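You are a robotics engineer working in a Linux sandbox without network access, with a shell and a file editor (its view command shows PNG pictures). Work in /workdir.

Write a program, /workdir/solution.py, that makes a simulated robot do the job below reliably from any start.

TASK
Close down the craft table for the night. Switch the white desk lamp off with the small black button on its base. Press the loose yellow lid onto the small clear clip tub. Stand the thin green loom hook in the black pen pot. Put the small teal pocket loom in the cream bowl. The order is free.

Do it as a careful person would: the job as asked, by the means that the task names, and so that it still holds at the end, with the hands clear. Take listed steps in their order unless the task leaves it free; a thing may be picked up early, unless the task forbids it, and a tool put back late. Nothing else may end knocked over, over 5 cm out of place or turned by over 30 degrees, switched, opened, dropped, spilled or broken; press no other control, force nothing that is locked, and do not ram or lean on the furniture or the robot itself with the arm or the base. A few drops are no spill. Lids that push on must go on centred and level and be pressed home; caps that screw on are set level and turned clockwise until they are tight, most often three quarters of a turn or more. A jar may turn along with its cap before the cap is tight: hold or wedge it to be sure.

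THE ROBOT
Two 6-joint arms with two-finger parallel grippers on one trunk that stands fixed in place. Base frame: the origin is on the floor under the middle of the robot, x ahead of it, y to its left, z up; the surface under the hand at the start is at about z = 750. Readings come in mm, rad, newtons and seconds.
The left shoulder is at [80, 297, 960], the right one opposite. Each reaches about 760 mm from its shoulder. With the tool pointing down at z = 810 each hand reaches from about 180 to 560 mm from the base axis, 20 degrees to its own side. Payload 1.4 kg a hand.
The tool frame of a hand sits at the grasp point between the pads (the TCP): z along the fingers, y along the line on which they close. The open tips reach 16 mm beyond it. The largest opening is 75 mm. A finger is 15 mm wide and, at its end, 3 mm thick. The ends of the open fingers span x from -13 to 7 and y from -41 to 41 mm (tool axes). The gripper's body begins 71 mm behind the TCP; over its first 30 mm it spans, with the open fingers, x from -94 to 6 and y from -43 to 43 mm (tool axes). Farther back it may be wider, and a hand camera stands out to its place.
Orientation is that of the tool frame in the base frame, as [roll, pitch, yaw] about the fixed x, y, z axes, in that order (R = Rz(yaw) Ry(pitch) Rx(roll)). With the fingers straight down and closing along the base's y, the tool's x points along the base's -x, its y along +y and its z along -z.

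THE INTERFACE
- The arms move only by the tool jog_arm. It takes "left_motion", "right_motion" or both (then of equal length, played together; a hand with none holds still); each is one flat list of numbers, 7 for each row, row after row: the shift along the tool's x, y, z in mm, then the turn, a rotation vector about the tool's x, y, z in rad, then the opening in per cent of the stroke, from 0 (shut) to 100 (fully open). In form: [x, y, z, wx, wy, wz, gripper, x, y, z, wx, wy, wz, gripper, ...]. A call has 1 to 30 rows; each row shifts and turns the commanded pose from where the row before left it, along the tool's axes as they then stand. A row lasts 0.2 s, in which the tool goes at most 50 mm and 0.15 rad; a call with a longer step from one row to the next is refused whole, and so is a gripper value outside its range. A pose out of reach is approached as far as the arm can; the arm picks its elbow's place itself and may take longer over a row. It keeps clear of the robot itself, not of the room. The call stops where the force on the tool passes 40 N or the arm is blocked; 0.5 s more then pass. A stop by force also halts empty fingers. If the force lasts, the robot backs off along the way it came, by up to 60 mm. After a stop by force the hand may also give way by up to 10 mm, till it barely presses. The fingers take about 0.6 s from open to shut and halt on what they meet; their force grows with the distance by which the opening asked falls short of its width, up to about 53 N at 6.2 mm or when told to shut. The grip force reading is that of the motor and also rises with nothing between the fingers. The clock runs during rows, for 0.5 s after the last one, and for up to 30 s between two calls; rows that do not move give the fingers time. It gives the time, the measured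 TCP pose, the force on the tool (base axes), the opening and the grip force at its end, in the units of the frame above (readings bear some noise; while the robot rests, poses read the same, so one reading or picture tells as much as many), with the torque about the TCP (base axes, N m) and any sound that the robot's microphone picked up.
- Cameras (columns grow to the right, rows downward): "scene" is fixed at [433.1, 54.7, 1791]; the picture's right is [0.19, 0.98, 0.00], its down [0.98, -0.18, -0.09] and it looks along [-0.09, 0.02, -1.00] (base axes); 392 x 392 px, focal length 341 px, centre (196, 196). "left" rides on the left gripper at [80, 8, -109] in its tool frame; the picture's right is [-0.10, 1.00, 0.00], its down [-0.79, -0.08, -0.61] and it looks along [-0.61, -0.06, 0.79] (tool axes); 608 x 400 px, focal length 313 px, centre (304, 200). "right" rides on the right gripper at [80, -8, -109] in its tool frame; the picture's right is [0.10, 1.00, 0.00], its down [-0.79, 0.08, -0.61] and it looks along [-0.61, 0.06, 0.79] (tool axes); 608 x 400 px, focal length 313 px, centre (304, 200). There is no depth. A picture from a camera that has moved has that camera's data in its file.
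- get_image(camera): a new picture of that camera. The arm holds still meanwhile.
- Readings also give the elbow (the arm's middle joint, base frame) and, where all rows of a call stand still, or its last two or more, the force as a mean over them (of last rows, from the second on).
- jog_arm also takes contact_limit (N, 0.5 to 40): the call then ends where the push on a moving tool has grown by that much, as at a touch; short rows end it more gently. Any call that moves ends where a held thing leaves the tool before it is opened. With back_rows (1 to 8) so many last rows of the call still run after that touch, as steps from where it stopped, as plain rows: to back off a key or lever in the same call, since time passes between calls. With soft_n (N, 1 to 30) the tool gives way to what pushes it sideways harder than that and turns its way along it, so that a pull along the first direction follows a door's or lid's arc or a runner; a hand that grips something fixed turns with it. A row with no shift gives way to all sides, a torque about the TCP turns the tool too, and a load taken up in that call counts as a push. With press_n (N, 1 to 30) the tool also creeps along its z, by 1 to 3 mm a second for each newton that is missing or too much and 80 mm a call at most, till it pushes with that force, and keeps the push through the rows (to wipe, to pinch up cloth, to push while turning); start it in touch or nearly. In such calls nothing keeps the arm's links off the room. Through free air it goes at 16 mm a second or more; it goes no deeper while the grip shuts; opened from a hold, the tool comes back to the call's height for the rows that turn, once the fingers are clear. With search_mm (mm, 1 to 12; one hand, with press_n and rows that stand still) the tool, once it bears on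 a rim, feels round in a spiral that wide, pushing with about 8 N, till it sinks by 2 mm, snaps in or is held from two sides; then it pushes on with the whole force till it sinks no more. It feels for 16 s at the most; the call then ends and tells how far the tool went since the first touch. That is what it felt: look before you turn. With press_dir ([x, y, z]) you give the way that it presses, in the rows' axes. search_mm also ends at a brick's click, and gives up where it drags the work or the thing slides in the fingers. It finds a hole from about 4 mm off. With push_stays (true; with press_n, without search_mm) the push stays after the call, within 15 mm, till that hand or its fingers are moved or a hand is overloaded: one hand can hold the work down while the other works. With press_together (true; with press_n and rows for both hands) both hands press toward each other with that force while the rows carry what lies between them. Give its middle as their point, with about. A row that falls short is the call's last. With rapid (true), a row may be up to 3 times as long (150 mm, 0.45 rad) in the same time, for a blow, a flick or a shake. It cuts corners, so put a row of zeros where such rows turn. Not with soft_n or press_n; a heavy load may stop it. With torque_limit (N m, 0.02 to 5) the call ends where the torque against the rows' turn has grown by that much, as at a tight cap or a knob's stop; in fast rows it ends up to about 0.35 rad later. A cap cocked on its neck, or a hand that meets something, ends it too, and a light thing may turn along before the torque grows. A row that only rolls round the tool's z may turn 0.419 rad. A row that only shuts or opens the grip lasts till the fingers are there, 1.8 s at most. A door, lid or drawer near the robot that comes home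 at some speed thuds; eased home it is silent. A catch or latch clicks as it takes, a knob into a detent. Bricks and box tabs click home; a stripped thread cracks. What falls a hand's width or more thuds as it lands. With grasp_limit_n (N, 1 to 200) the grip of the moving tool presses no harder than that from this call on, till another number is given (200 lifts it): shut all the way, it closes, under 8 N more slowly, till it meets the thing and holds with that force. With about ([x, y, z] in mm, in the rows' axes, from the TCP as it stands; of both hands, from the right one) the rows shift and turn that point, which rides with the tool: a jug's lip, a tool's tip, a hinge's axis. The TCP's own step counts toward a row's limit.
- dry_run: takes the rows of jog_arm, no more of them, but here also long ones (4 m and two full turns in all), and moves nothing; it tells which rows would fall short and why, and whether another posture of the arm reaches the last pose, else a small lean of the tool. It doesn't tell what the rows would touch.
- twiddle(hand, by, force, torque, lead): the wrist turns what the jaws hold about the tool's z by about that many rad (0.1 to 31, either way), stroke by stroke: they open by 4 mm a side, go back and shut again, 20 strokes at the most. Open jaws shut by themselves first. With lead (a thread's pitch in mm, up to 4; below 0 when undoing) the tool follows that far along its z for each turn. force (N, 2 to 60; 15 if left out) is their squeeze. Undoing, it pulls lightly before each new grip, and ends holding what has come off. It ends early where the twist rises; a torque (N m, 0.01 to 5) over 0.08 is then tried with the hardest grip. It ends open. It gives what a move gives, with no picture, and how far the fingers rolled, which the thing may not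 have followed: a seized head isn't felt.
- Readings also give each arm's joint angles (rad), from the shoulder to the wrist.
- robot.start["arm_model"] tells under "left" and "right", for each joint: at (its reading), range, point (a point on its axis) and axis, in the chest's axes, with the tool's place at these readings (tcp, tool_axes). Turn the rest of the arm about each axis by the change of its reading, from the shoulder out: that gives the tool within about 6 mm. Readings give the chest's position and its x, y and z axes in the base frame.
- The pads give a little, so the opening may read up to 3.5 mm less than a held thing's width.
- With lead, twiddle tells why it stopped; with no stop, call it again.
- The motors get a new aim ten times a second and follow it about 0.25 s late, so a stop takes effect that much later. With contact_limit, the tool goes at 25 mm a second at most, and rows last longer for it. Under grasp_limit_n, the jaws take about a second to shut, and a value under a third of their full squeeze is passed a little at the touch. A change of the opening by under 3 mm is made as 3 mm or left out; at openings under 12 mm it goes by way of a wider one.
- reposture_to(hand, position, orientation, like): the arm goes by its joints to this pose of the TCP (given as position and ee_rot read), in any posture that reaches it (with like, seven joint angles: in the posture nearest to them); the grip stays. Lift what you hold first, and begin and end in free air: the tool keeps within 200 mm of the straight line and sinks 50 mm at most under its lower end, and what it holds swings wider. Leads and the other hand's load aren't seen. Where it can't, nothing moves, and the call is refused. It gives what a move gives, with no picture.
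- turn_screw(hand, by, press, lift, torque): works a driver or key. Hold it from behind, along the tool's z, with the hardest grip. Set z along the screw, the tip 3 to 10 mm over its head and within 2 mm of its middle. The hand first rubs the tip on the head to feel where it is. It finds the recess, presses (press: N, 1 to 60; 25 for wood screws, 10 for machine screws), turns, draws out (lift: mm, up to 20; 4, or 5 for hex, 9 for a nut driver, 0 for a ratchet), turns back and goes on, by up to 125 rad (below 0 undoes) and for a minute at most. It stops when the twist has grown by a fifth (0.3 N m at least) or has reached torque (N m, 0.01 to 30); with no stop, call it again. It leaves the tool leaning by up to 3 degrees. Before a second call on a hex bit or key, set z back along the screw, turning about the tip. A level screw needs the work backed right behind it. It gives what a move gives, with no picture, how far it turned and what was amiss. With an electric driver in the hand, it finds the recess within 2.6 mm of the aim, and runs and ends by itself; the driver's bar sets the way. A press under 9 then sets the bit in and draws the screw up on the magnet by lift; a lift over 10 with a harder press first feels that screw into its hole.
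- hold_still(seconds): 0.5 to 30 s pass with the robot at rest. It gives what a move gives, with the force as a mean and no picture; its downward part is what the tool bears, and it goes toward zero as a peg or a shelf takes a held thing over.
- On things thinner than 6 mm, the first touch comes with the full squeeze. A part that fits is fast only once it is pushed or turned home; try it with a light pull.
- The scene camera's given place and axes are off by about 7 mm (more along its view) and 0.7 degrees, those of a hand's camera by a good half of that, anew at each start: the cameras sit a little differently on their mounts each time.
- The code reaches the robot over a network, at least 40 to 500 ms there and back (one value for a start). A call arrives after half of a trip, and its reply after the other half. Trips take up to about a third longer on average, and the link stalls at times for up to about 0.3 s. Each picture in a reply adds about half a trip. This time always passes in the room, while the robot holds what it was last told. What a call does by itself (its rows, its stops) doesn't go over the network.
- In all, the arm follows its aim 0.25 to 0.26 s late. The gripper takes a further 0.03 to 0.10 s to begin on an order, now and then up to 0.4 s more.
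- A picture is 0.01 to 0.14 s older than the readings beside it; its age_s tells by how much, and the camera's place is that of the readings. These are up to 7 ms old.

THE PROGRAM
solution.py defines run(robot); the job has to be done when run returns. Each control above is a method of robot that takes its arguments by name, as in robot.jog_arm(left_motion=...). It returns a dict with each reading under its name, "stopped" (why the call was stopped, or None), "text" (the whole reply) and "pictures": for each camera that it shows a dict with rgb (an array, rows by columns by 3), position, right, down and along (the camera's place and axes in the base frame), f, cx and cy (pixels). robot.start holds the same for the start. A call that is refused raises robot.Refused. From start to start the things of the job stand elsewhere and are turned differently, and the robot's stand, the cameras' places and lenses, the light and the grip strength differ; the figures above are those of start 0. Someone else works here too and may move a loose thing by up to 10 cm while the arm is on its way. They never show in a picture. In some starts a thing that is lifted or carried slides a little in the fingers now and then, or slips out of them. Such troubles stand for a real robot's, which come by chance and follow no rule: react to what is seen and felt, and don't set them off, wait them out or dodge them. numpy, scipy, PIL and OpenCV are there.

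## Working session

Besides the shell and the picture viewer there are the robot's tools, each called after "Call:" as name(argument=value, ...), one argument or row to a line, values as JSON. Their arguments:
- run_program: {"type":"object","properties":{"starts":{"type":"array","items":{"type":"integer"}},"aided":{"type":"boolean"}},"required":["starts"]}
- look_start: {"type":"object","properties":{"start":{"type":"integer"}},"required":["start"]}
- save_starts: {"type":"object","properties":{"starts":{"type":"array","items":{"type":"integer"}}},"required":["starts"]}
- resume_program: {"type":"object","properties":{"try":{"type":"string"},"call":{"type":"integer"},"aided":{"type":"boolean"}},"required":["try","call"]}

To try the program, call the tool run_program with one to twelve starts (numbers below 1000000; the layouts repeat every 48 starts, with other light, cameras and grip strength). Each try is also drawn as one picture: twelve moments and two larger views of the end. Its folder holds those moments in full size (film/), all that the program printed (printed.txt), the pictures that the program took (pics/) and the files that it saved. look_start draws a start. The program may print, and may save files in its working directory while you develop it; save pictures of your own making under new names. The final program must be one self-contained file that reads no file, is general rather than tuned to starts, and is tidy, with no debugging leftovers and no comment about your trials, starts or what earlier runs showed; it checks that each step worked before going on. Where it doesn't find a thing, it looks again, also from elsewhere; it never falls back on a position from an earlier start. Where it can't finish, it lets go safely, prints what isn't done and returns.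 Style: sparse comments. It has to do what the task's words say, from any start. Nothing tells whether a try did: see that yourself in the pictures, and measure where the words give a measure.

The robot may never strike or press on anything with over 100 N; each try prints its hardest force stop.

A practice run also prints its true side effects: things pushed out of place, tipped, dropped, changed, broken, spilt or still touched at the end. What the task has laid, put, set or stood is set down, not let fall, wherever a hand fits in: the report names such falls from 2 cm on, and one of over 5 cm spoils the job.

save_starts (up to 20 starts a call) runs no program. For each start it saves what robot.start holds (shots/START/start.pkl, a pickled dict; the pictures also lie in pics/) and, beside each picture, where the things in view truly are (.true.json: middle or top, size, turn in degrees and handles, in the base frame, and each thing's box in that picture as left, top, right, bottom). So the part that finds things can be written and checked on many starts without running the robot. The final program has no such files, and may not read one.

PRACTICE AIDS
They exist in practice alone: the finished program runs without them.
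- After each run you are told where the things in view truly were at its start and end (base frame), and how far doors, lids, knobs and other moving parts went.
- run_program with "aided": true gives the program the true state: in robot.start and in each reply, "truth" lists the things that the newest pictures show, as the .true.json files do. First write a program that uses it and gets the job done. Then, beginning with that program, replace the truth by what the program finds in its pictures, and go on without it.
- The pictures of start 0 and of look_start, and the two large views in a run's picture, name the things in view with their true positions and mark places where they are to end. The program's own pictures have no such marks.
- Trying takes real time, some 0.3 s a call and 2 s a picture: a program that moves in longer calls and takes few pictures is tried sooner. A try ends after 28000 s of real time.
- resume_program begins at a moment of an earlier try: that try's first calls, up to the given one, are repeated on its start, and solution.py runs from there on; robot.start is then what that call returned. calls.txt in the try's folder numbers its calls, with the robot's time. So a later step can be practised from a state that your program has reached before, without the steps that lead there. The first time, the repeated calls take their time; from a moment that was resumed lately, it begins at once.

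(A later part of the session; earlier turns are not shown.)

```bash
cd /workdir; cat src/a_kin.py src/b_calib.py
```

```text
"""Close down the craft table: lid on the tub, loom in the bowl, hook in the pot, lamp off.

Lengths are in mm, angles in rad. The arms are calibrated on the spot from the grain of the
table top, so that things and hands are known in one frame.
"""
import itertools

import cv2
import numpy as np
from scipy.optimize import least_squares
from scipy.spatial.distance import cdist
from scipy.spatial.transform import Rotation

TABLE = 750.0
HANDS = ("left", "right")
SIDE = {"left": 1, "right": -1}
OTHER = {"left": "right", "right": "left"}
UP = np.array([0.0, 0.0, 1.0])
DEG = np.pi / 180


class Trouble(Exception):
    """A step did not work out."""


# ---------------------------------------------------------------- kinematics

JOINTS = [0, 1, 3, 4, 5, 6]
LOW = np.array([-2.583, -1.536, 0.035, -1.536, 0.035, -2.059])
HIGH = np.array([3.019, 2.059, 3.054, 1.536, 3.107, 2.059])
FLANGE = np.array([[0.0, 0, 1], [0, 1, 0], [-1, 0, 0]])
WRIST_TO_TCP = np.array([44.0, 0, 166.4])
STROKE = 75.0


def turn(axis, angle):
    """Rotation matrices about x, y or z (0, 1, 2), for any array of angles."""
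    i, j = (axis + 1) % 3, (axis + 2) % 3
    m = np.zeros(np.shape(angle) + (3, 3))
    m[..., axis, axis] = 1
    m[..., i, i] = m[..., j, j] = np.cos(angle)
    m[..., j, i] = np.sin(angle)
    m[..., i, j] = -m[..., j, i]
    return m


def exp_rot(v):
    return Rotation.from_rotvec(v).as_matrix()


def log_rot(m):
    return Rotation.from_matrix(m).as_rotvec()


def apply(m, v):
    return np.einsum("...ij,...j->...i", m, v)


def unit(v):
    return v / np.linalg.norm(v, axis=-1, keepdims=True)


def norm(v):
    return np.linalg.norm(v, axis=-1)


def heading(angle):
    return np.array([np.cos(angle), np.sin(angle), 0.0])


def bearing(v):
    return np.arctan2(v[1], v[0])


def wrap(angle):
    return (angle + np.pi) % (2 * np.pi) - np.pi


def at_height(p, z):
    return np.array([p[0], p[1], z])


def shoulder(hand):
    return np.array([60.0, 300.0 * SIDE[hand], 960.0])


def aim(yaw, tilt=0.0, roll=0.0):
    """Tool axes with the fingers down, swung by tilt towards yaw, then rolled."""
    return turn(2, yaw) @ turn(1, -tilt) @ np.diag([-1.0, 1, -1]) @ turn(2, roll)


def links(hand, q):
    """Origins and axes of upper arm, forearm, wrist and tool."""
    s = SIDE[hand]
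    base = turn(2, -s * q[..., 0])
    p1, r1 = shoulder(hand) + 20 * base[..., 0], base @ turn(1, q[..., 1])
    p2, r2 = p1 + 264 * r1[..., 2], r1 @ turn(1, q[..., 2] - np.pi / 2)
    p3, r3 = p2 + r2 @ [245.0, 0, 60], r2 @ turn(1, q[..., 3])
    r4 = r3 @ turn(2, s * (q[..., 4] - np.pi / 2)) @ turn(0, -s * q[..., 5]) @ FLANGE
    return (p1, r1), (p2, r2), (p3, r3), (p3 + 74 * r3[..., 0] + r4 @ WRIST_TO_TCP, r4)


def forward(hand, q):
    return links(hand, q)[-1]


def inverse(hand, p, rot):
    """Elbow-up joint angles for a tool pose; NaN where it is too far."""
    s = SIDE[hand]
    w = p - rot @ WRIST_TO_TCP - shoulder(hand)
    swing = np.arctan2(w[..., 1], w[..., 0])
    m = turn(2, -swing) @ rot @ FLANGE.T
    pitch = np.arctan2(-m[..., 2, 0], m[..., 0, 0])
    x = np.hypot(w[..., 0], w[..., 1]) - 20 - 74 * np.cos(pitch)
    z = w[..., 2] + 74 * np.sin(pitch)
    upper, fore = 264.0, np.hypot(245, 60)
    cosine = (x * x + z * z - upper ** 2 - fore ** 2) / (2 * upper * fore)
    bend = np.arccos(np.where(np.abs(cosine) <= 1, cosine, np.nan))
    q2 = np.arctan2(x, z) - np.arctan2(fore * np.sin(bend), upper + fore * np.cos(bend))
    q3 = bend + np.arctan2(60, 245)
    q5 = s * np.arcsin(np.clip(m[..., 1, 0], -1, 1)) + np.pi / 2
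    q6 = s * np.arctan2(m[..., 1, 2], m[..., 1, 1])
    return np.stack([-s * swing, q2, q3, pitch - q2 - q3 + np.pi / 2, q5, q6], axis=-1)


def in_range(q, margin=0.04):
    return np.all((q > LOW + margin) & (q < HIGH - margin), axis=-1)


def jacobian(hand, q):
    """Shift and turn of the tool for each joint, 6 x 6."""
    p, rot = forward(hand, q)
    moved, turned = forward(hand, q + 1e-5 * np.eye(6))
    return np.hstack([moved - p, log_rot(turned @ rot.T)]).T / 1e-5


# ---------------------------------------------------------------- calibration

FINGER_TIP = np.array([5.3, 39.5, 16.0])
CORNERS = np.array([c for c in itertools.product((-1.0, 0, 1), repeat=3) if any(c)])
CORNERS = 1.1 * unit(CORNERS)


class ArmModel:
    """Where a hand and its camera truly are for given joint readings."""

    # joint zeros, sag, play, base shift, base lean, camera shift, camera turn
    SIGMA = np.r_[[3 * DEG] * 6, [0.4 * DEG] * 3, [0.08 * DEG] * 6, [15.0] * 3, [0.5 * DEG] * 2,
                  [5.0] * 3, [0.5 * DEG] * 3]
    USUAL = np.r_[[0.0] * 6, 0.25, 0.15, 0.5, 0.1, [0.02] * 5, [0.0] * 11] * DEG

    def __init__(self, hand, start):
        self.hand = hand
        rot = Rotation.from_euler("xyz", start[hand + "_ee_rot"]).as_matrix()
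        place, axes = camera_pose(start["pictures"][hand])
        self.mount = rot.T @ (place - start[hand + "_position"]), rot.T @ axes
        self.theta = self.USUAL.copy()
        self.tips = []

    @staticmethod
    def bend(q, sense, theta):
        fore = q[..., 1] + q[..., 2] - np.pi / 2
        wrist = np.cos(fore + q[..., 3]) * (0.55 + 0.45 * np.sin(q[..., 4]))
        elbow = 0.3 * wrist + np.cos(fore - 0.24)
        lift = 0.4 * elbow + 0.7 * np.sin(q[..., 1])
        sag = theta[..., 6:9] * np.stack([lift, elbow, wrist], axis=-1)
        return theta[..., :6] + sag @ np.eye(6)[1:4] - theta[..., 9:15] * sense

    def base(self, theta):
        return shoulder(self.hand) + theta[..., 15:18], turn(0, theta[..., 18]) @ turn(1, theta[..., 19])

    def frames(self, q, sense=0.0, theta=None):
        theta = self.theta if theta is None else theta
        origin, lean = self.base(theta)
        return [(origin + apply(lean, p - shoulder(self.hand)), lean @ rot)
                for p, rot in links(self.hand, q + self.bend(q, sense, theta))]

    def tool(self, q, sense=0.0, theta=None):
        return self.frames(q, sense, theta)[-1]

    def eye(self, theta=None):
        """The camera's place and axes in the tool frame."""
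        theta = self.theta if theta is None else theta
        twist = turn(0, theta[..., 23]) @ turn(1, theta[..., 24]) @ turn(2, theta[..., 25])
        return self.mount[0] + theta[..., 20:23], twist @ self.mount[1]

    def camera(self, q, sense=0.0, theta=None):
        (p, rot), (place, axes) = self.tool(q, sense, theta), self.eye(theta)
        return p + apply(rot, place), rot @ axes

    def joints(self, p, rot, sense=0.0):
        """The readings at which the tool truly has this pose."""
        origin, lean = self.base(self.theta)
        true = inverse(self.hand, shoulder(self.hand) + (p - origin) @ lean, lean.T @ rot)
        return true - self.bend(true - self.theta[:6], sense, self.theta)

    def tip_misfit(self, theta):
        place, axes = self.eye(theta)
        out = [np.zeros(theta.shape[:-1] + (0,))]
        for tip, ray in self.tips:
            seen = apply(np.swapaxes(axes, -1, -2), tip - place)
            out.append((seen[..., :2] / seen[..., 2:] - ray[:2]) / 0.0015)
        return np.concatenate(out, axis=-1)


def camera_pose(picture):
    axes = np.array([picture["right"], picture["down"], picture["along"]]).T
    return np.array(picture["position"], float), Rotation.from_matrix(axes).as_matrix()


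class View:
    """One picture with the pose of its camera."""

    def __init__(self, picture, hand=None, q=None, sense=None):
        self.rgb, self.hand, self.q, self.sense = picture["rgb"], hand, q, sense
        self.f, self.centre = picture["f"], np.array([picture["cx"], picture["cy"]]) - 0.5
        self.place, self.axes = camera_pose(picture)
        self.size = self.rgb.shape[1::-1]
        self.free = np.ones(self.rgb.shape[:2], np.uint8)
        self.slack = np.zeros(6)
        self.ties = 0

    def project(self, points):
        local = (points - self.place) @ self.axes
        return local[..., :2] / np.maximum(local[..., 2:], 1.0) * self.f + self.centre

    def local_rays(self, pixels):
        flat = (pixels - self.centre) / self.f
        return np.concatenate([flat, np.ones_like(flat[..., :1])], axis=-1)

    def rays(self, pixels):
        return self.local_rays(pixels) @ self.axes.T

    def on_plane(self, pixels, z):
        rays = self.rays(pixels)
        return self.place + rays * (z - self.place[2]) / np.minimum(rays[..., 2:], -0.02)

    def sees(self, points):
        return sample(self.free, self.project(points)) > 0.5

    def hide(self, points, grow):
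        hull = cv2.convexHull(np.clip(self.project(points), -5000, 5000).astype(np.int32))
        cv2.fillConvexPoly(self.free, hull, 0)
        cv2.polylines(self.free, [hull], True, 0, 2 * grow)

    def hide_balls(self, balls):
        for ball in balls:
            depth = (ball[:3] - self.place) @ self.axes[:, 2]
            if depth > 1.5 * ball[3]:
                self.hide(ball[:3] + ball[3] * CORNERS, 3)

    def from_above(self, image, box, step, z=TABLE):
        """The image laid onto a level plane (columns along x, rows along y), and where it counts."""
        x0, y0, x1, y1 = box
        size = int((x1 - x0) / step), int((y1 - y0) / step)
        lens = np.array([[self.f, 0, self.centre[0]], [0, self.f, self.centre[1]], [0, 0, 1]])
        warp = lens @ self.axes.T @ np.c_[np.eye(3)[:, :2] * step, [x0, y0, z] - self.place]
        flags = cv2.INTER_LINEAR | cv2.WARP_INVERSE_MAP
        flat = cv2.warpPerspective(image, warp, size, flags=flags, borderMode=cv2.BORDER_REPLICATE)
        valid = cv2.warpPerspective(self.free, warp, size, flags=cv2.WARP_INVERSE_MAP) > 0
        depth = warp[2, 0] * np.arange(size[0]) + warp[2, 1] * np.arange(size[1])[:, None] + warp[2, 2]
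        return flat, valid & (depth > 20), depth

    def grain(self, box):
        """Band-passed top view of the bare table."""
        soft = blur(self.rgb, 2.0)
        colour = soft / (soft.sum(axis=2, keepdims=True) + 30)
        usual = np.median(colour[::6, ::6][self.free[::6, ::6] > 0], axis=0)
        dark = soft.sum(axis=2) < 0.3 * np.median(soft.sum(axis=2)[self.free > 0])
        tinted = ((norm(colour - usual) > 0.04) | dark).astype(np.float32)
        gray = np.log(blur(self.rgb.mean(axis=2), np.clip(130 / (self.place[2] - TABLE), 0.3, 1.2)) + 10)
        flat, valid, depth = self.from_above(np.dstack([gray, tinted]), box, 1.0)
        band = blur(flat[..., 0], 1.2) - blur(flat[..., 0], 5.0)
        bad = ~valid | (flat[..., 1] > 0.5) | (np.abs(band) > 0.055) | (depth > 480)
        good = cv2.dilate(bad.astype(np.uint8), np.ones((9, 9), np.uint8)) == 0
        return band * good, good


def blur(image, sigma):
    return cv2.GaussianBlur(image.astype(np.float32), (0, 0), float(sigma))


def sample(image, pixels):
    """Bilinear values at pixels; 0 outside the image."""
    at = np.nan_to_num(np.clip(pixels, -9, 9999)).reshape(1, -1, 2).astype(np.float32)
    parts = [cv2.remap(np.asarray(image, np.float32), at[:, i:i + 30000], None, cv2.INTER_LINEAR)[0]
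             for i in range(0, at.shape[1], 30000)]
    return np.concatenate(parts).reshape(pixels.shape[:-1] + image.shape[2:])


def vertex(a, b, c):
    """Offset of the top of a parabola through three values."""
    return 0.5 * (a - c) / np.minimum(a - 2 * b + c, -1e-9)


def match_grain(first, second, reach, half=20):
    """Pairs of places at which two top views show the same patch of table."""
    (a, good_a), (b, good_b) = first, second
    cover = cv2.blur((good_a & good_b).astype(np.float32), (2 * half, 2 * half))
    edge = half + reach
    spots = np.argwhere(cover[edge:-edge:12, edge:-edge:12] > 0.8) * 12 + edge
    pairs = []
    for y, x in spots[np.linspace(0, len(spots) - 1, min(len(spots), 70)).astype(int)]:
        window = b[y - edge:y + edge + 1, x - edge:x + edge + 1]
        fit = cv2.matchTemplate(window, a[y - half:y + half + 1, x - half:x + half + 1], cv2.TM_CCORR_NORMED)
        j, i = np.unravel_index(fit[1:-1, 1:-1].argmax(), (2 * reach - 1,) * 2)
        if fit[j + 1, i + 1] > 0.33 and fit[j + 1, i + 1] >= fit[j:j + 3, i:i + 3].max():
            dx, dy = i + vertex(*fit[j + 1, i:i + 3]), j + vertex(*fit[j:j + 3, i + 1])
            pairs.append([x, y, x + dx + 1 - reach, y + dy + 1 - reach])
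    if len(pairs) < 10:
        return None
    pairs = np.array(pairs, np.float32)
    warp, agree = cv2.estimateAffine2D(pairs[:, :2].copy(), pairs[:, 2:].copy(), ransacReprojThreshold=1.5)
    if warp is None or agree.sum() < 9 or np.abs(warp[:, :2] - np.eye(2)).max() > 0.2:
        return None
    pairs = pairs[agree[:, 0] > 0]
    return pairs if norm(np.ptp(pairs[:, :2], axis=0)) > 55 else None


def find_tip(gray, guess):
    """Pixel of the end of a finger that points up in the picture."""
    x0, y0 = int(guess[0]) - 28, int(guess[1]) - 32
    big = cv2.resize(gray[y0:y0 + 72, x0:x0 + 56], None, fx=4, fy=4, interpolation=cv2.INTER_CUBIC)
    dark, lit = np.percentile(big[-40:], 15), np.median(big[:60])
    for _ in range(2):
        count, labels = cv2.connectedComponents((big < (dark + lit) / 2).astype(np.uint8))
        if count < 2:
            return None
        ys, xs = np.nonzero(labels == 1 + np.bincount(labels[-1], minlength=count)[1:].argmax())
        top = ys.min()
        x = int(xs[ys < top + 8].mean())
        if not (16 <= top < 250 and 12 <= x < 212):
            return None
        dark, lit = big[top + 16:top + 28, x - 6:x + 6].mean(), np.median(big[top - 16:top - 8, x - 12:x + 12])
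    cap = xs[ys < top + 10]
    if lit < 1.3 * dark or not 16 < np.ptp(cap) < 48:
        return None
    top = np.mean([ys[xs == int(cap.mean()) + d].min() for d in range(-3, 4)])
    return np.array([x0 + (cap.mean() + 0.5) / 4, y0 + top / 4]) - 0.5


class Survey:
    """All hand pictures, tied together by the table's grain, and the arm models that fit them."""

    SLACK = 0.1 * DEG
    BOX = np.array([140, -700, 900, 700])

    def __init__(self, start):
        self.models = {hand: ArmModel(hand, start) for hand in HANDS}
        self.views, self.ties = [], []
        self.grid = np.array([[x, y, TABLE] for x in range(150, 900, 20) for y in range(-690, 700, 20)])

    def footprint(self, view):
        return view.sees(self.grid) & ((self.grid - view.place) @ view.axes[:, 2] < 480)

    def add(self, view):
        view.cover = self.footprint(view)
        self.views.append(view)
        if self.tie(len(self.views) - 1):
            self.adjust()

    def tie(self, i):
        view = self.views[i]
        if view.cover.sum() < 12:
            return False
        seen = self.grid[view.cover, :2]
        box = np.r_[seen.min(axis=0) - 70, seen.max(axis=0) + 70]
        own, found = view.grain(box), False
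        done = {a + b - i for a, b, _, _ in self.ties if i in (a, b)} | {i}
        for hand, wanted in ((view.hand, 4), (OTHER[view.hand], 2)):
            shared = [((v.cover & view.cover).sum(), j) for j, v in enumerate(self.views)
                      if v.hand == hand and j not in done]
            known = sum({self.views[a].hand, self.views[b].hand} == {hand, view.hand} for a, b, _, _ in self.ties)
            for cells, j in sorted(shared, reverse=True)[:wanted]:
                other = self.views[j]
                pairs = match_grain(own, other.grain(box), 14 if known > 8 else 48) if cells >= 12 else None
                if pairs is not None:
                    a, b = (np.c_[pairs[:, k:k + 2] + box[:2], np.full(len(pairs), TABLE)] for k in (0, 2))
                    self.ties.append((i, j, view.local_rays(view.project(a)), other.local_rays(other.project(b))))
                    view.ties, other.ties, found = view.ties + 1, other.ties + 1, True
        return found

    def retie(self):
        """Match everything anew, now that the pictures are nearly in place."""
        for i, view in enumerate(self.views):
            view.cover = self.footprint(view)
            kept = [tie for tie in self.ties if tie[0] != i]
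            for _, j, _, _ in (tie for tie in self.ties if tie[0] == i):
                view.ties, self.views[j].ties = view.ties - 1, self.views[j].ties - 1
            self.ties = kept
            self.tie(i)
        self.adjust()

    def find_fingers(self, hand):
        """Pin the camera to the open fingers, which stand still in all its pictures."""
        model, views = self.models[hand], [v for v in self.views if v.hand == hand]
        gray = np.percentile([v.rgb.mean(axis=2) for v in views], 60, axis=0).astype(np.float32)
        place, axes = model.eye()
        model.tips = []
        for tip in FINGER_TIP * [1, -1, 1], FINGER_TIP:
            local = (tip - place) @ axes
            pixel = find_tip(gray, local[:2] / local[2] * views[0].f + views[0].centre)
            if pixel is not None:
                model.tips.append((tip, views[0].local_rays(pixel)))

    def place_views(self):
        """Set the camera poses; give their derivatives by model terms and joint slack."""
        terms = len(ArmModel.SIGMA)
        slope = np.zeros((6 * len(self.views), 2 * terms + 6 * len(self.views)))
        nudge = 1e-3 * np.r_[np.zeros((1, terms + 6)), np.diag(np.r_[ArmModel.SIGMA, [self.SLACK] * 6])]
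        for i, view in enumerate(self.views):
            model, first = self.models[view.hand], HANDS.index(view.hand) * terms
            place, axes = model.camera(view.q + view.slack + nudge[:, terms:], view.sense, model.theta + nudge[:, :terms])
            view.place, view.axes = place[0], axes[0]
            change = 1e3 * np.hstack([place[1:] - place[0], log_rot(axes[1:] @ axes[0].T)]).T
            slope[6 * i:6 * i + 6, first:first + terms] = change[:, :terms]
            slope[6 * i:6 * i + 6, 2 * terms + 6 * i:2 * terms + 6 * i + 6] = change[:, terms:]
        return slope

    def tie_terms(self, i, j, rays_a, rays_b):
        """Misfit of matched rays on the table and its derivative by both camera poses."""
        spots, slopes, heights = [], [], []
        for view, rays in (self.views[i], rays_a), (self.views[j], rays_b):
            rays, height = rays @ view.axes.T, view.place[2] - TABLE
            arm = rays * (-height / rays[:, 2:])
            drop = np.eye(3)[:2] - (arm[:, :2] / arm[:, 2:])[:, :, None] * UP
            spots.append(view.place[:2] + arm[:, :2])
            slopes.append(np.concatenate([drop, np.cross(arm[:, None], drop)], axis=2))
            heights.append(height)
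        misfit, slope = spots[0] - spots[1], np.concatenate([slopes[0], -slopes[1]], axis=2)
        slope[:, :, [2, 8]] -= misfit[:, :, None] / sum(heights)
        sigma = 0.0014 * sum(heights)
        return misfit / sigma, slope / sigma

    def adjust(self):
        terms, models = len(ArmModel.SIGMA), [self.models[hand] for hand in HANDS]
        for sweep in range(8):
            slope = self.place_views()
            normal, pull = np.zeros((len(slope),) * 2), np.zeros(len(slope))
            for i, j, rays_a, rays_b in self.ties:
                misfit, change = self.tie_terms(i, j, rays_a, rays_b)
                weight = 1 / (1 + (misfit ** 2).sum(axis=1) / (1 + 100 * 0.3 ** sweep))
                rows = np.r_[6 * i:6 * i + 6, 6 * j:6 * j + 6]
                weighted = (change * weight[:, None, None]).reshape(-1, 12).T
                normal[np.ix_(rows, rows)] += weighted @ change.reshape(-1, 12)
                pull[rows] += weighted @ misfit.ravel()
            state = np.concatenate([(m.theta - m.USUAL) / m.SIGMA for m in models]
                                   + [v.slack / self.SLACK for v in self.views])
            normal, pull = slope.T @ normal @ slope + np.eye(len(state)), slope.T @ pull + state
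            for k, model in enumerate(models):
                misfit = model.tip_misfit(model.theta + 1e-3 * np.r_[np.zeros((1, terms)), np.diag(model.SIGMA)])
                change, own = 1e3 * (misfit[1:] - misfit[0]), slice(k * terms, (k + 1) * terms)
                normal[own, own] += change @ change.T
                pull[own] += change @ misfit[0]
            step = np.linalg.solve(normal, pull)
            for k, model in enumerate(models):
                model.theta = model.theta - step[k * terms:(k + 1) * terms] * model.SIGMA
            for view, part in zip(self.views, step[2 * terms:].reshape(-1, 6)):
                view.slack = view.slack - part * self.SLACK
        self.place_views()
```

```bash
cd /workdir; cat src/c_arm.py src/d_see.py
```

```text
# ---------------------------------------------------------------- motion

FINGER = np.array([[7, 0, 16], [-3, 0, 16], [7, 3, 16], [-3, 3, 16], [-50, 0, -38], [-70, 0, -56],
                   [7, 24, -55], [7, 24, -70], [-94, 24, -70]], float)
RAILS = np.array(list(itertools.product((-94.0, 7), (-45, 45), (-64, -92))))
PAD_END = np.array([[-7.5, 0, 15.7], [7.5, 0, 15.7]])

# Balls (x, y, z, radius) that fill the links, each in its own frame.
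FINGER_BALLS = np.array([[-3, 1, 11, 4.5], [3, 1, 11, 4.5], [-7, 1, 3, 5.5], [2, 1, 3, 5.5], [-15, 2, -6, 6],
                         [1.5, 2, -6, 6], [-22, 3, -17, 8], [0, 3, -16, 7.5], [-33, 5, -31, 10], [-17, 5, -31, 10],
                         [-2, 5, -28, 9.5], [-48, 9, -50, 14], [-27, 9, -50, 15], [-6, 9, -46, 14],
                         [-82, 10, -64, 12], [-8, 10, -64, 16]])
HAND_BALLS = np.array([[x, y, -82, 21] for x in (-76, -44, -12) for y in (-27, 0, 27)]
                      + [[-44, 0, z, 35] for z in (-115, -150, -185)]
                      + [[87, 0, -123, 22], [55, 0, -123, 10], [20, 0, -123, 10]], float)
UPPER_BALLS = np.array([[0, 0, z, 48] for z in (0, 66, 132, 198, 264)], float)
FORE_BALLS = np.array([[x, 0, 55, 42] for x in (40, 95, 150, 200)], float)
WRIST_BALLS = np.array([[0, 0, 0, 46], [64, 0, 68, 48]], float)


def placed(balls, p, rot):
    centres = p[..., None, :] + balls[:, :3] @ np.swapaxes(rot, -1, -2)
    return np.concatenate([centres, np.broadcast_to(balls[:, 3:], centres.shape[:-1] + (1,))], axis=-1)


class Arm:
    """One soft arm, steered by its joints so that friction and stiffness can be allowed for."""

    FRICTION = np.array([3.5, 11, 5, 4, 4, 5]) * 1e-3
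    STIFFNESS = np.array([80.0, 80, 80, 10, 10, 10]) * 1e3

    def __init__(self, robot, hand, model):
        self.robot, self.hand, self.model = robot, hand, model
        self.sense, self.drag, self.grip = np.zeros(6), np.zeros(6), 100.0
        self.load = np.zeros((0, 4))
        self.read(robot.start)
        self.order = self.q

    def read(self, reply):
        hand = self.hand
        rot = Rotation.from_euler("xyz", reply[hand + "_ee_rot"]).as_matrix()
        self.q = inverse(hand, np.array(reply[hand + "_position"]), rot)
        self.opening, self.force = reply[hand + "_opening"], np.array(reply[hand + "_force"])
        self.reply = reply

    def pose(self):
        return self.model.tool(self.q, self.sense)

    def point(self, local):
        p, rot = self.pose()
        return p + local @ rot.T

    def joints(self, p, rot):
        return self.model.joints(p, rot, self.sense)

    def outline(self):
        """Corner points of both fingers and of their rails."""
        fingers = [(FINGER + [0, self.opening / 2, 0]) * [1, side, 1] for side in (1, -1)]
        return [self.point(part) for part in (*fingers, RAILS)]

    def balls(self, q, opening=None, load=None):
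        finger = FINGER_BALLS + [0, (self.opening if opening is None else opening) / 2, 0, 0]
        hand = np.r_[HAND_BALLS, finger, finger * [1, -1, 1, 1], self.load if load is None else load]
        parts = zip((UPPER_BALLS, FORE_BALLS, WRIST_BALLS, hand), self.model.frames(q))
        return np.concatenate([placed(balls, *frame) for balls, frame in parts], axis=-2)

    def send(self, orders, **options):
        """Give the motors these aims in turn; tell whether all were carried out."""
        p, rot = forward(self.hand, np.array([self.order, *orders]))
        back = np.swapaxes(rot[:-1], 1, 2)
        rows = []
        for shift, twist in zip(apply(back, p[1:] - p[:-1]), log_rot(back @ rot[1:])):
            n = int(max(norm(shift) / 48, norm(twist) / 0.145)) + 1
            rows += [[*shift / n @ exp_rot(twist * k / n), *twist / n, self.grip] for k in range(n)]
        self.order = orders[-1]
        for part in np.array_split(np.array(rows), (len(rows) + 29) // 30):
            self.read(self.robot.jog_arm(**{self.hand + "_motion": part.ravel().tolist()}, **options))
            if self.reply["stopped"] or "out of reach" in self.reply["text"]:
                self.order, self.drag = self.q, np.zeros(6)
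                return False
        return True

    def follow(self, path, last):
        """Run through joint angles, leading each joint by its friction."""
        orders = []
        for q in path:
            self.drag = np.clip(self.drag + (q - last) / 0.001, -1, 1)
            self.sense = np.clip(self.sense + (q - last) / 0.002, -1, 1)
            orders.append(np.clip(q + self.FRICTION * self.drag, LOW + 0.005, HIGH - 0.005))
            last = q
        return self.send(orders)

    def glide(self, path, speed):
        """Go along a path through free air, with a soft start and stop; speed in mm a row."""
        p, rot = forward(self.hand, path)
        twist = norm(log_rot(rot[1:] @ np.swapaxes(rot[:-1], 1, 2)))
        way = np.r_[0, np.cumsum(np.maximum(norm(np.diff(p, axis=0)), 330 * twist) + 1e-6)]
        rows = np.arange(int(way[-1] / speed) + 2)
        pace = np.cumsum(np.minimum(np.minimum(rows, rows[::-1]) * 0.4 + 0.3, 1))
        marks = pace / pace[-1] * way[-1]
        done = self.follow(np.stack([np.interp(marks, way, joint) for joint in path.T], axis=1), self.q)
        self.order = self.q + self.FRICTION * self.drag
        return done

    def line(self, p, rot):
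        """Joint angles along the straight way to a pose."""
        here, axes = self.pose()
        t = np.linspace(0, 1, 13)[:, None]
        path = self.joints(here + t * (p - here), exp_rot(t * log_rot(rot @ axes.T)) @ axes)
        return path + (self.q - path[0]) * (1 - t)

    def shift(self, p, rot, speed=18):
        path = self.line(p, rot)
        if not in_range(path[-1], 0.005) or np.isnan(path).any():
            raise Trouble("a pose is out of reach")
        if not self.glide(path, speed):
            raise Trouble("a move was cut short")

    def settle(self, p, rot, tolerance=0.8, slack=2.5):
        """Nudge the tool until it stands within tolerance sideways and within slack in height."""
        for _ in range(6):
            miss = p - self.pose()[0]
            if norm(miss[:2]) < tolerance and abs(miss[2]) < slack:
                return
            self.shift(p, rot, 4)

    def set_grip(self, opening, **options):
        self.grip = float(np.clip(100 * opening / STROKE, 0, 100))
        self.send([self.order], **options)


class Room:
    """What the arms have to keep clear of."""

    MARGIN = 18.0
    FIXED = np.array([[-90, -440, 790, 152, 440, 858], [-80, -35, 790, -12, 35, 1700]], float)

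    def __init__(self, arms):
        self.arms = arms
        self.posts, self.balls = {}, {}
        # Until they are found, the pot may stand anywhere and the lamp's shade hang anywhere far out.
        self.boxes = {"pot": np.array([[165, -900, 0, 1000, 900, 932.0]]),
                      "lamp": np.array([[485, -900, 1040, 1000, 900, 1300.0]])}
        self.dice = np.random.default_rng(0)

    def gaps(self, balls, arm, without=()):
        """Distance of each ball from everything but its own arm."""
        def chosen(table, *more):
            return np.concatenate([*more, *(part for name, part in table.items() if name not in without)])

        other = self.arms[OTHER[arm.hand]]
        at = balls[..., None, :3]
        posts, boxes = chosen(self.posts, np.zeros((0, 4))), chosen(self.boxes, self.FIXED)
        spheres = chosen(self.balls, other.balls(other.q)[:0 if "arm" in without else None])
        beside = np.stack([norm(at[..., :2] - posts[:, :2]) - posts[:, 2], at[..., 2] - posts[:, 3]], axis=-1)
        outside = np.maximum(boxes[:, :3] - at, at - boxes[:, 3:])
        gaps = [norm(np.maximum(part, 0)) + np.minimum(part.max(axis=-1), 0) for part in (beside, outside)]
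        gaps.append(cdist(at.reshape(-1, 3), spheres[:, :3]).reshape(at.shape[:-2] + (-1,)) - spheres[:, 3])
        if "table" not in without:
            gaps.append(at[..., 2] - TABLE)
        return np.concatenate(gaps, axis=-1).min(axis=-1) - balls[..., 3]

    def clearance(self, arm, q, without=(), opening=None, load=None):
        """Least distance for each set of joint angles; far below zero where they are out of range."""
        result, valid = np.full(q.shape[:-1], -999.0), in_range(q)
        if valid.any():
            balls = arm.balls(q[valid], opening, load)
            own = norm(balls[:, 11:, None, :3] - balls[:, None, :3, :3]) - balls[:, 11:, None, 3] - 48
            result[valid] = np.minimum(self.gaps(balls, arm, without).min(axis=1), own.min(axis=(1, 2)))
        return result

    def route(self, arm, goal):
        """Corners of a clear way in joint space."""
        ends = np.array([arm.q, goal])
        at_ends = self.gaps(arm.balls(ends), arm).min(axis=1) - 2

        def clear(a, b):
            path = np.linspace(a, b, int(np.abs(b - a).max() / 0.035) + 3)[1:-1]
            need = np.minimum(self.MARGIN, (at_ends + 70 * norm(path[:, None] - ends)).min(axis=1))
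            return (self.clearance(arm, np.clip(path, LOW + 0.041, HIGH - 0.041)) > need).all()

        if clear(*ends):
            return ends
        for spread in 0.15, 0.3, 0.6:
            vias = ends[0] + self.dice.random((150, 1)) * (goal - ends[0]) + spread * self.dice.normal(size=(150, 6))
            vias = vias[self.clearance(arm, vias) > self.MARGIN + 10]
            vias = vias[np.argsort(norm(vias[:, None] - ends).sum(axis=1))][:40]
            leaving, arriving = [], []
            for via in vias:
                left, arrived = clear(ends[0], via), clear(via, goal)
                if left and arrived:
                    return np.array([ends[0], via, goal])
                leaving += [via] * int(left)
                arriving += [via] * int(arrived)
            for first, second in itertools.product(leaving[:7], arriving[:7]):
                if clear(first, second):
                    return np.array([ends[0], first, second, goal])
        raise Trouble("no clear way")

    def travel(self, arm, goal):
        for corner in self.route(arm, goal)[1:]:
            if not arm.glide(np.linspace(arm.q, corner, 25), 26 if len(arm.load) else 36):
                raise Trouble("a move was cut short")

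    def vantage(self, arm, target, distance, without=(), apart=(), slope=0.0):
        """Cost and joint angles of the best pose for a picture of target, from another side than apart."""
        radial = bearing(target - shoulder(arm.hand))
        options = np.array(list(itertools.product((1, 1.25, 1.6, 2.0), range(-60, 61, 30), range(-30, 71, 10),
                                                  (-80, -40, 0, 40, 80))))
        far = options[:, 0] * distance
        rot = aim(radial + options[:, 1] * DEG, options[:, 2] * DEG, options[:, 3] * DEG)
        place, axes = arm.model.eye()
        ray = rot @ axes @ unit(np.array([0, -0.33, 1]))
        q = arm.joints(target - far[:, None] * ray - rot @ place, rot)
        cost = (2 * np.log(options[:, 0]) + np.abs(np.arccos(-ray[:, 2]) - slope) ** 2
                + 0.1 * norm(q - arm.q) + 0.002 * np.abs(options[:, [1, 3]]).sum(axis=1))
        for seen in apart:
            cost += 2 * np.maximum(0, 0.6 - norm(ray - seen))
        for group in np.array_split(np.argsort(np.where(in_range(q, 0.1), cost, 99)), 20):
            sight = target - np.linspace(0.15, 0.9, 12)[:, None] * (far[:, None] * ray)[group, None]
            sight = np.concatenate([sight, np.full(sight.shape[:2] + (1,), 12.0)], axis=2)
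            good = (self.clearance(arm, q[group]) > self.MARGIN + 6) & in_range(q[group], 0.1)
            good &= self.gaps(sight, arm, (*without, "table", *self.boxes)).min(axis=1) > 0
            if good.any():
                return cost[group[good][0]], q[group[good][0]]
        return np.inf, None

# ---------------------------------------------------------------- finding things

HUES = {"lid": (19, 36), "loom": (74, 96), "hook": (46, 68)}
# Round things: radius of the bright line or edge at the rim, and its height.
RIMS = {"tub": (28.4, 778.8), "bowl": (50.5, 786.0), "pot": (41.5, 847.0), "lamp": (82.0, 765.0)}
TABLE_BOX = np.array([100.0, -640, 960, 600])
HOOK_LENGTH, HOOK_RADIUS = 128.0, 3.3
BUTTON_TOP, BUTTON_OUT = 775.0, 53.5


def circle(radius, z, count=48):
    angles = np.linspace(0, 2 * np.pi, count, endpoint=False)
    return np.c_[radius * np.cos(angles), radius * np.sin(angles), np.full(count, z)]


SHAPES = {"lid": np.r_[circle(32.8, 0), circle(32.8, 7.5), circle(31.3, 9.5)],
          "loom": np.concatenate([circle(r, z, 8) + [x, y, 0] for x in (-28, 28) for y in (-14, 14)
                                  for r, z in ((1.5, 0), (3, 2), (3, 7), (1.5, 9))])}


def coloured(view, kind):
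    """Masks of the patches that have a thing's colour, largest first."""
    hue, saturation, value = cv2.split(cv2.cvtColor(cv2.GaussianBlur(view.rgb, (0, 0), 0.6), cv2.COLOR_RGB2HSV))
    fits = (hue >= HUES[kind][0]) & (hue <= HUES[kind][1]) & (value > 25) & (view.free > 0)
    count, labels, stats, _ = cv2.connectedComponentsWithStats((fits & (saturation > 50)).astype(np.uint8))
    for label in 1 + np.argsort(-stats[1:, 4])[:5]:
        patch = labels == label
        level = np.percentile(saturation[patch], 70)
        if stats[label, 4] >= 30 and level > 68:
            yield patch & (saturation > 0.5 * level)


def rim_points(view, patch):
    """The patch's outline, less the parts where something cuts it off."""
    hull = cv2.convexHull(np.argwhere(patch)[:, ::-1].astype(np.int32))
    outline = max(cv2.findContours(patch.astype(np.uint8), cv2.RETR_EXTERNAL, cv2.CHAIN_APPROX_NONE)[0], key=len)[:, 0]
    clear = cv2.erode(view.free, np.ones((5, 5), np.uint8), borderValue=0, borderType=cv2.BORDER_CONSTANT)
    outline = outline[clear[outline[:, 1], outline[:, 0]] > 0].astype(float)
    return outline[beyond(outline, hull[:, 0].astype(float)) > -2.5] if len(hull) > 2 else outline[:0]


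def beyond(pixels, corners):
    """How far each pixel lies outside the convex hull of corners."""
    hull = corners[cv2.convexHull(corners.astype(np.float32), returnPoints=False)[:, 0]]
    normals = unit((np.roll(hull, -1, axis=0) - hull) @ [[0, -1], [1, 0]] + 1e-12)
    return (pixels @ normals.T - (hull * normals).sum(axis=1)).max(axis=1)


def fit_outline(view, patch, shape, guess, spread):
    """The parameters at which the solid shape(parameters) looks like the patch, or None."""
    points = rim_points(view, patch)
    if len(points) < 25:
        return None

    def misfit(x):
        return np.r_[beyond(points, view.project(shape(guess + x[1:] * spread))) - 0.1 * x[0], x]

    fit = least_squares(misfit, np.zeros(len(guess) + 1), loss="soft_l1", f_scale=0.7, diff_step=None, max_nfev=30)
    found, model = guess + fit.x[1:] * spread, np.zeros_like(view.free)
    corners = view.project(shape(found))
    hull = cv2.convexHull(np.round(np.clip(corners, -3000, 3000)).astype(np.int32))
    seen = cv2.fillConvexPoly(model, hull, 1) & view.free > 0
    share = seen.sum() / max(cv2.contourArea(hull), 1)
    overlap = (seen & patch).sum() / (seen | patch).sum()
    size = np.sqrt(cv2.contourArea(hull))
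    error = np.percentile(np.abs(fit.fun[:len(points)]), 80)
    good = overlap > 0.75 and share > 0.3 and error < 0.6 + 0.012 * size and abs(fit.x[0]) < 15
    return (found, min(share, 1) ** 3 * size ** 2) if good else None


def spot_flat(view, kind, z=TABLE):
    """Sightings (x, y, heading, weight) of the lid or the loom lying at height z."""
    for patch in coloured(view, kind):
        spots = view.on_plane(np.argwhere(patch)[:, ::-1], z + 6)[:, :2]
        (x, y), (a, b), angle = cv2.minAreaRect(spots.astype(np.float32))
        if not 25 < max(a, b) < 110 or min(a, b) < 15:
            continue
        angle = angle * DEG + (a < b) * np.pi / 2
        fits = [fit_outline(view, patch, lambda p: SHAPES[kind] @ turn(2, p[2]).T + [p[0], p[1], z],
                            np.array([x, y, angle + extra]), np.array([30, 30, 1.0 * (kind == "loom")]))
                for extra in ([0, np.pi / 2] if kind == "loom" and max(a, b) < 58 else [0])]
        yield from ([*fit[0], fit[1]] for fit in fits if fit)


def rods(view, origin, normal):
    """Green rods as they would lie in a plane: their two ends, the thick one first, and which are cut off."""
    clear = cv2.erode(view.free, np.ones((7, 7), np.uint8), borderValue=0, borderType=cv2.BORDER_CONSTANT)
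    chroma = np.ptp(view.rgb, axis=2) / (view.rgb.max(axis=2) + 10.0)
    for patch in coloured(view, "hook"):
        rays = view.rays(np.argwhere(patch)[:, ::-1])
        if np.abs(unit(rays) @ normal).min() < 0.25:
            continue
        points = view.place + rays * ((origin - view.place) @ normal / (rays @ normal))[:, None]
        middle = np.average(points, axis=0, weights=chroma[patch])
        axes = np.linalg.svd((points - middle) * np.sqrt(chroma[patch])[:, None], full_matrices=False)[2]
        along, across = axes[:2] @ (points - middle).T
        low, high = along.min(), along.max()
        if 35 < high - low < HOOK_LENGTH + 12 and 0.9 < across.std() < 4.5:
            ends = along < low + 0.2 * (high - low), along > high - 0.2 * (high - low)
            bulk = [(chroma[patch] * norm(points - view.place) ** 2)[end].sum() for end in ends]
            cut = [not clear[patch][end].all() for end in (along < low + 4, along > high - 4)]
            order = [0, 1] if bulk[0] > bulk[1] else [1, 0]
            yield (middle + np.outer([low, high], axes[0]))[order], np.array(cut)[order]


def spot_hook(view, near=None):
    """Sightings (x, y, heading, weight) of the hook's butt; near helps where only a part shows."""
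    for ends, cut in rods(view, (TABLE + HOOK_RADIUS) * UP, UP):
        length = norm(ends[1] - ends[0])
        if length < HOOK_LENGTH - 28:
            if near is None or not cut.any():
                continue
            if (ends[1] - ends[0]) @ heading(near[2]) < 0:
                ends, cut = ends[::-1], cut[::-1]
            if cut[0] or norm(ends[0, :2] - near[:2]) > 12:
                continue
        elif cut[0]:
            continue
        yield [*ends[0, :2], bearing(ends[1] - ends[0]), (length * view.f / norm(ends[0] - view.place)) ** 2]


def consensus(sightings, period):
    """The mean of the best attested group of sightings, as (x, y, heading)."""
    if not sightings:
        return None
    sightings = np.array(sightings)
    close = cdist(sightings[:, :2], sightings[:, :2]) < 12
    group = sightings[close[(close @ sightings[:, 3] ** 0.25).argmax()]]
    mean = np.sum(group[:, 3] * np.exp(2j * np.pi * group[:, 2] / period))
    return np.r_[np.average(group[:, :2], axis=0, weights=group[:, 3]), np.angle(mean) * period / (2 * np.pi)]


def correlate(image, kernel):
    return cv2.filter2D(image.astype(np.float32), -1, kernel.astype(np.float32), borderType=cv2.BORDER_CONSTANT)


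def ring_map(views, kind, box, step):
    """For each place in the box, how well a bright ring of the thing's size shows around it (1 at best)."""
    radius, z = RIMS[kind]
    span = np.arange(-int(radius / step) - 4, int(radius / step) + 5)
    x, y = np.meshgrid(span, span)
    band = np.exp(-0.5 * ((np.hypot(x, y) - radius / step) / 0.8) ** 2)
    band, double = band / band.sum(), 2 * np.arctan2(y, x)
    total, weight = 0, 0
    for view in views:
        width = np.clip((view.place[2] - z) / view.f * 1.1, 0.7 * step, 3)
        flat, valid, depth = view.from_above(np.log(blur(view.rgb.mean(axis=2), 0.5) + 15), box, step, z)
        flat = blur(flat, width / step)
        xx, xy, yy = (cv2.Sobel(flat, -1, i, 2 - i) * (width / step) ** 2 / 4 for i in (2, 1, 0))
        valid = cv2.erode((valid & (depth < 620)).astype(np.uint8), np.ones((5, 5), np.uint8))
        strength = valid / (np.sqrt(xx ** 2 + 2 * xy ** 2 + yy ** 2) + 0.004)
        score = -(correlate(0.25 * (xx + yy) * strength, band)
                  + correlate(0.75 * (xx - yy) * strength, band * np.cos(double))
                  + correlate(1.5 * xy * strength, band * np.sin(double)))
        trust = (300 / np.maximum(depth, 150)) ** 2
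        total, weight = total + trust * score, weight + trust * correlate(valid, band)
    return total / (weight + 0.35)


def peaks(image, box, step, count, apart):
    """The highest tops of a top view, as (x, y, height)."""
    rest, found = image[1:-1, 1:-1].copy(), []
    for _ in range(count):
        j, i = np.array(np.unravel_index(rest.argmax(), rest.shape)) + 1
        shift = np.clip([vertex(*image[j, i - 1:i + 2]), vertex(*image[j - 1:j + 2, i])], -1, 1)
        found.append(np.r_[box[:2] + step * (shift + [i, j]), image[j, i]])
        cv2.circle(rest, (int(i - 1), int(j - 1)), int(apart / step), -9, -1)
    return found


def around(p, reach):
    return np.r_[p[:2] - reach, p[:2] + reach]
```

```bash
cd /workdir; cat dev/x4.py dev/ld.py dev/p2.py dev/tab.py
```

```text
import pickle
np.set_printoptions(precision=1, suppress=True, linewidth=200)
SURVEY = [(200, -5, -6, 0, 0), (250, -8, 8, 12, 35), (330, -5, 32, 0, -20), (370, -35, 35, -12, 0),
          (330, -38, 12, 12, -35), (270, -42, -3, 0, 35), (290, -62, 3, -10, 0)]
def stance(arm,radius,az,tilt,lean,roll,z=985):
    s=SIDE[arm.hand]
    return arm.joints(at_height(shoulder(arm.hand)+radius*heading(s*az*DEG),z),aim(s*az*DEG,tilt*DEG)@turn(0,s*lean*DEG)@turn(2,s*roll*DEG))
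def run(robot):
    S=Survey(robot.start);arms={h:Arm(robot,h,S.models[h]) for h in HANDS};room=Room(arms);T={};pens={}
    def note(r):
        t=r.get('truth') or {}
        for c in (t.values() if isinstance(t,dict) else [t]):
            for x in (c if isinstance(c,list) else [c]):
                if isinstance(x,dict) and 'centre' in x:
                    if x['name'] in('pen','pencil','marker pen'): pens[tuple(x['centre'])]=x
                    else: T.setdefault(x['name'],x)
    def shot(a,tag='',r=None):
        r=r or robot.get_image(camera=a.hand);note(r)
        v=View(r['pictures'][a.hand],a.hand,a.q,a.sense);v.place,v.axes=a.model.camera(a.q,a.sense)
        for part in a.outline(): v.hide(part,4)
        o=arms[OTHER[a.hand]];v.hide_balls(o.balls(o.q))
        S.add(v);v.tag=tag;return v
    def park(a): room.travel(a,stance(a,200,12,0,0,0))
    scene=None
    try:
        for a in arms.values(): shot(a,'start',robot.start)
        for a in arms.values(): park(a)
        scene=robot.get_image(camera='scene');note(scene)
        for a in arms.values():
            for s in SURVEY:
                q=stance(a,*s);c=room.clearance(a,q[None])[0]
                if c<10: print('skip',a.hand,s,c);continue
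                room.travel(a,q);shot(a,'survey')
            park(a);S.find_fingers(a.hand)
        S.retie();print('ties',[v.ties for v in S.views],[len(m.tips) for m in S.models.values()])
        P={k:np.array(v['centre'],float) for k,v in T.items()}
        b=P['desk lamp switch'];yaw=np.arctan2(*(b-P['lid'])[1::-1])+np.radians(20.4+16)
        c=b+53.5*heading(yaw);Rz=turn(2,yaw)
        room.boxes={};room.posts={'pot':np.array([[*P['pen pot'][:2],55,930]]),'bowl':np.array([[*P['sorting bowl'][:2],52,790]]),'lamp':np.array([[*c[:2],85,775]])}
        room.balls={'lamp':np.array([[*(at_height(c,0)+Rz@p),r] for p,r in (([-120,188,1085],100),([-99,156,1190],70),([27,-36,1020],60),([10,-15,900],50))])}
        for name,key,d in (('lid','lid',210),('clip tub','tub',190),('pocket loom','loom',210),('spare loom hook','hook',220),('sorting bowl','bowl',260),('pen pot','pot',230),('desk lamp switch','lamp',240)):
            t=P[name]+(50*UP if key=='pot' else 0);a=min(arms.values(),key=lambda a:norm(t-shoulder(a.hand)));seen=[]
            o=arms[OTHER[a.hand]]
            if norm(o.q-stance(o,200,12,0,0,0))>0.1: park(o)
            for k in range(3 if key=='pot' else 2):
                cost,q=room.vantage(a,t,d,(key,),seen,0.6*(k>0))
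                if q is None: print('no vantage',key);break
                room.travel(a,q);v=shot(a,key);seen.append(unit(t-v.place))
        print('ties',[v.ties for v in S.views[16:]])
    finally:
        pickle.dump(dict(start=robot.start,scene=scene,T=T,pens=list(pens.values()),ties=S.ties,views=[v.__dict__ for v in S.views],models={h:m.__dict__ for h,m in S.models.items()}),open('log.pkl','wb'))
import sys,pickle,time,glob,os
for f in sorted(glob.glob('/workdir/src/[a-d]_*.py')): exec(compile(open(f).read(),f,'exec'))
sys.path.insert(0,'/workdir/dev');from mont import mont
np.set_printoptions(precision=1,suppress=True,linewidth=190)
def load(run):
    D=pickle.load(open(run+'/log.pkl','rb'));S=Survey(D['start'])
    for h in HANDS: S.models[h].__dict__.update(D['models'][h])
    for d in D['views']:
        v=View.__new__(View);v.__dict__.update(d);S.views.append(v)
    S.ties=D['ties'];return S,D
RUNS=['runs/008_start%d'%s for s in (0,4,7,9,17,18,19,22,24,33)]
def crop(v,p,half=70,k=2,gamma=1):
    c=v.project(p);im=cv2.getRectSubPix(v.rgb,(2*half,2*half),tuple(map(float,c)));im=(255*(im/255.)**gamma).astype(np.uint8)
    return cv2.resize(im[...,::-1],None,fx=k,fy=k,interpolation=cv2.INTER_CUBIC)
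exec(open('dev/ld.py').read())
N={'lid':'lid','loom':'pocket loom','hook':'spare loom hook','tub':'clip tub','bowl':'sorting bowl','pot':'pen pot','lamp':'desk lamp switch'}
for r in RUNS:
    S,D=load(r);V=S.views[:16];o=r[-7:]
    t=time.time();est={}
    for k in 'lid','loom','hook':
        T=D['T'][N[k]];c=np.array(T['centre'][:2]);si=[s for v in V for s in (spot_hook(v) if k=='hook' else spot_flat(v,k))]
        p=consensus(si,np.pi*(2 if k=='hook' else 1))
        if p is None: o+=' %s NONE'%k;continue
        n=sum(norm(np.array(s[:2])-p[:2])<12 for s in si)
        cl=[consensus(list(spot_hook(v,p) if k=='hook' else spot_flat(v,k)),np.pi*(2 if k=='hook' else 1)) for v in S.views if v.tag==k]
        o+=' | %s %d/%d %s %.0f'%(k,n,len(si),p[:2]+(64*heading(p[2])[:2] if k=='hook' else 0)-c,0 if k=='lid' else np.degrees(wrap(p[2]-T['yaw']*DEG)))+''.join(' None' if x is None else ' %s'%((x-p)*[1,1,(k!='lid')/DEG]) for x in cl)
    print(o,'%.1fs'%(time.time()-t))
for r in RUNS:
    S,D=load(r);V=S.views[:16];o=r[-7:];t=time.time()
    for k in RIMS:
        c=np.array(D['T'][N[k]]['centre'][:2]);P=peaks(ring_map(V,k,TABLE_BOX,1.5),TABLE_BOX,1.5,3,25)
        o+=' | %s '%k+' '.join('%.2f(%.0f)'%(p[2],norm(p[:2]-c)) for p in P)
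    print(o,'%.1fs'%(time.time()-t))
import json,pickle,numpy as np
def truth(s):
    T={}
    pens=[]
    for c in ['scene','left','right']:
        for t in json.load(open(f'shots/{s}/pics/000_{c}.true.json'))['things']:
            if 'centre' not in t: continue
            if t['name'] in('pen','pencil','marker pen'):
                if t['centre'] not in [p['centre'] for p in pens]: pens.append(t)
            else: T.setdefault(t['name'],t)
    T['pens']=pens
    return T
if __name__=='__main__':
  for s in range(36):
    T=truth(s); d=pickle.load(open(f'shots/{s}/start.pkl','rb'))
    o=f'{s:2d} '
    for n in ['desk lamp switch','clip tub','lid','spare loom hook','pen pot','pocket loom','sorting bowl']:
        t=T.get(n)
        if t is None: o+=' '*14+'-|'; continue
        o+='%4d %4d %3d'%tuple(t['centre'])+(' %4d'%t['yaw'] if n in('spare loom hook','pocket loom') else '')+'|'
    o+=' '.join(k for k in T if k not in ['desk lamp switch','clip tub','lid','spare loom hook','pen pot','pocket loom','sorting bowl','pens'])
    print(o,len(T['pens']))
  for s in range(36):
    T=truth(s); d=pickle.load(open(f'shots/{s}/start.pkl','rb'))
    p=d['pictures']
    print(s,d['left_position'],d['right_position'],p['scene']['position'],p['scene']['f'],p['scene']['rgb'].shape,p['left']['f'],p['left']['rgb'].shape,d['chest position'],[T[n]['size'] for n in ['clip tub','lid','spare loom hook','pen pot','pocket loom','sorting bowl'] if n in T] if s%6==0 else '')
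```

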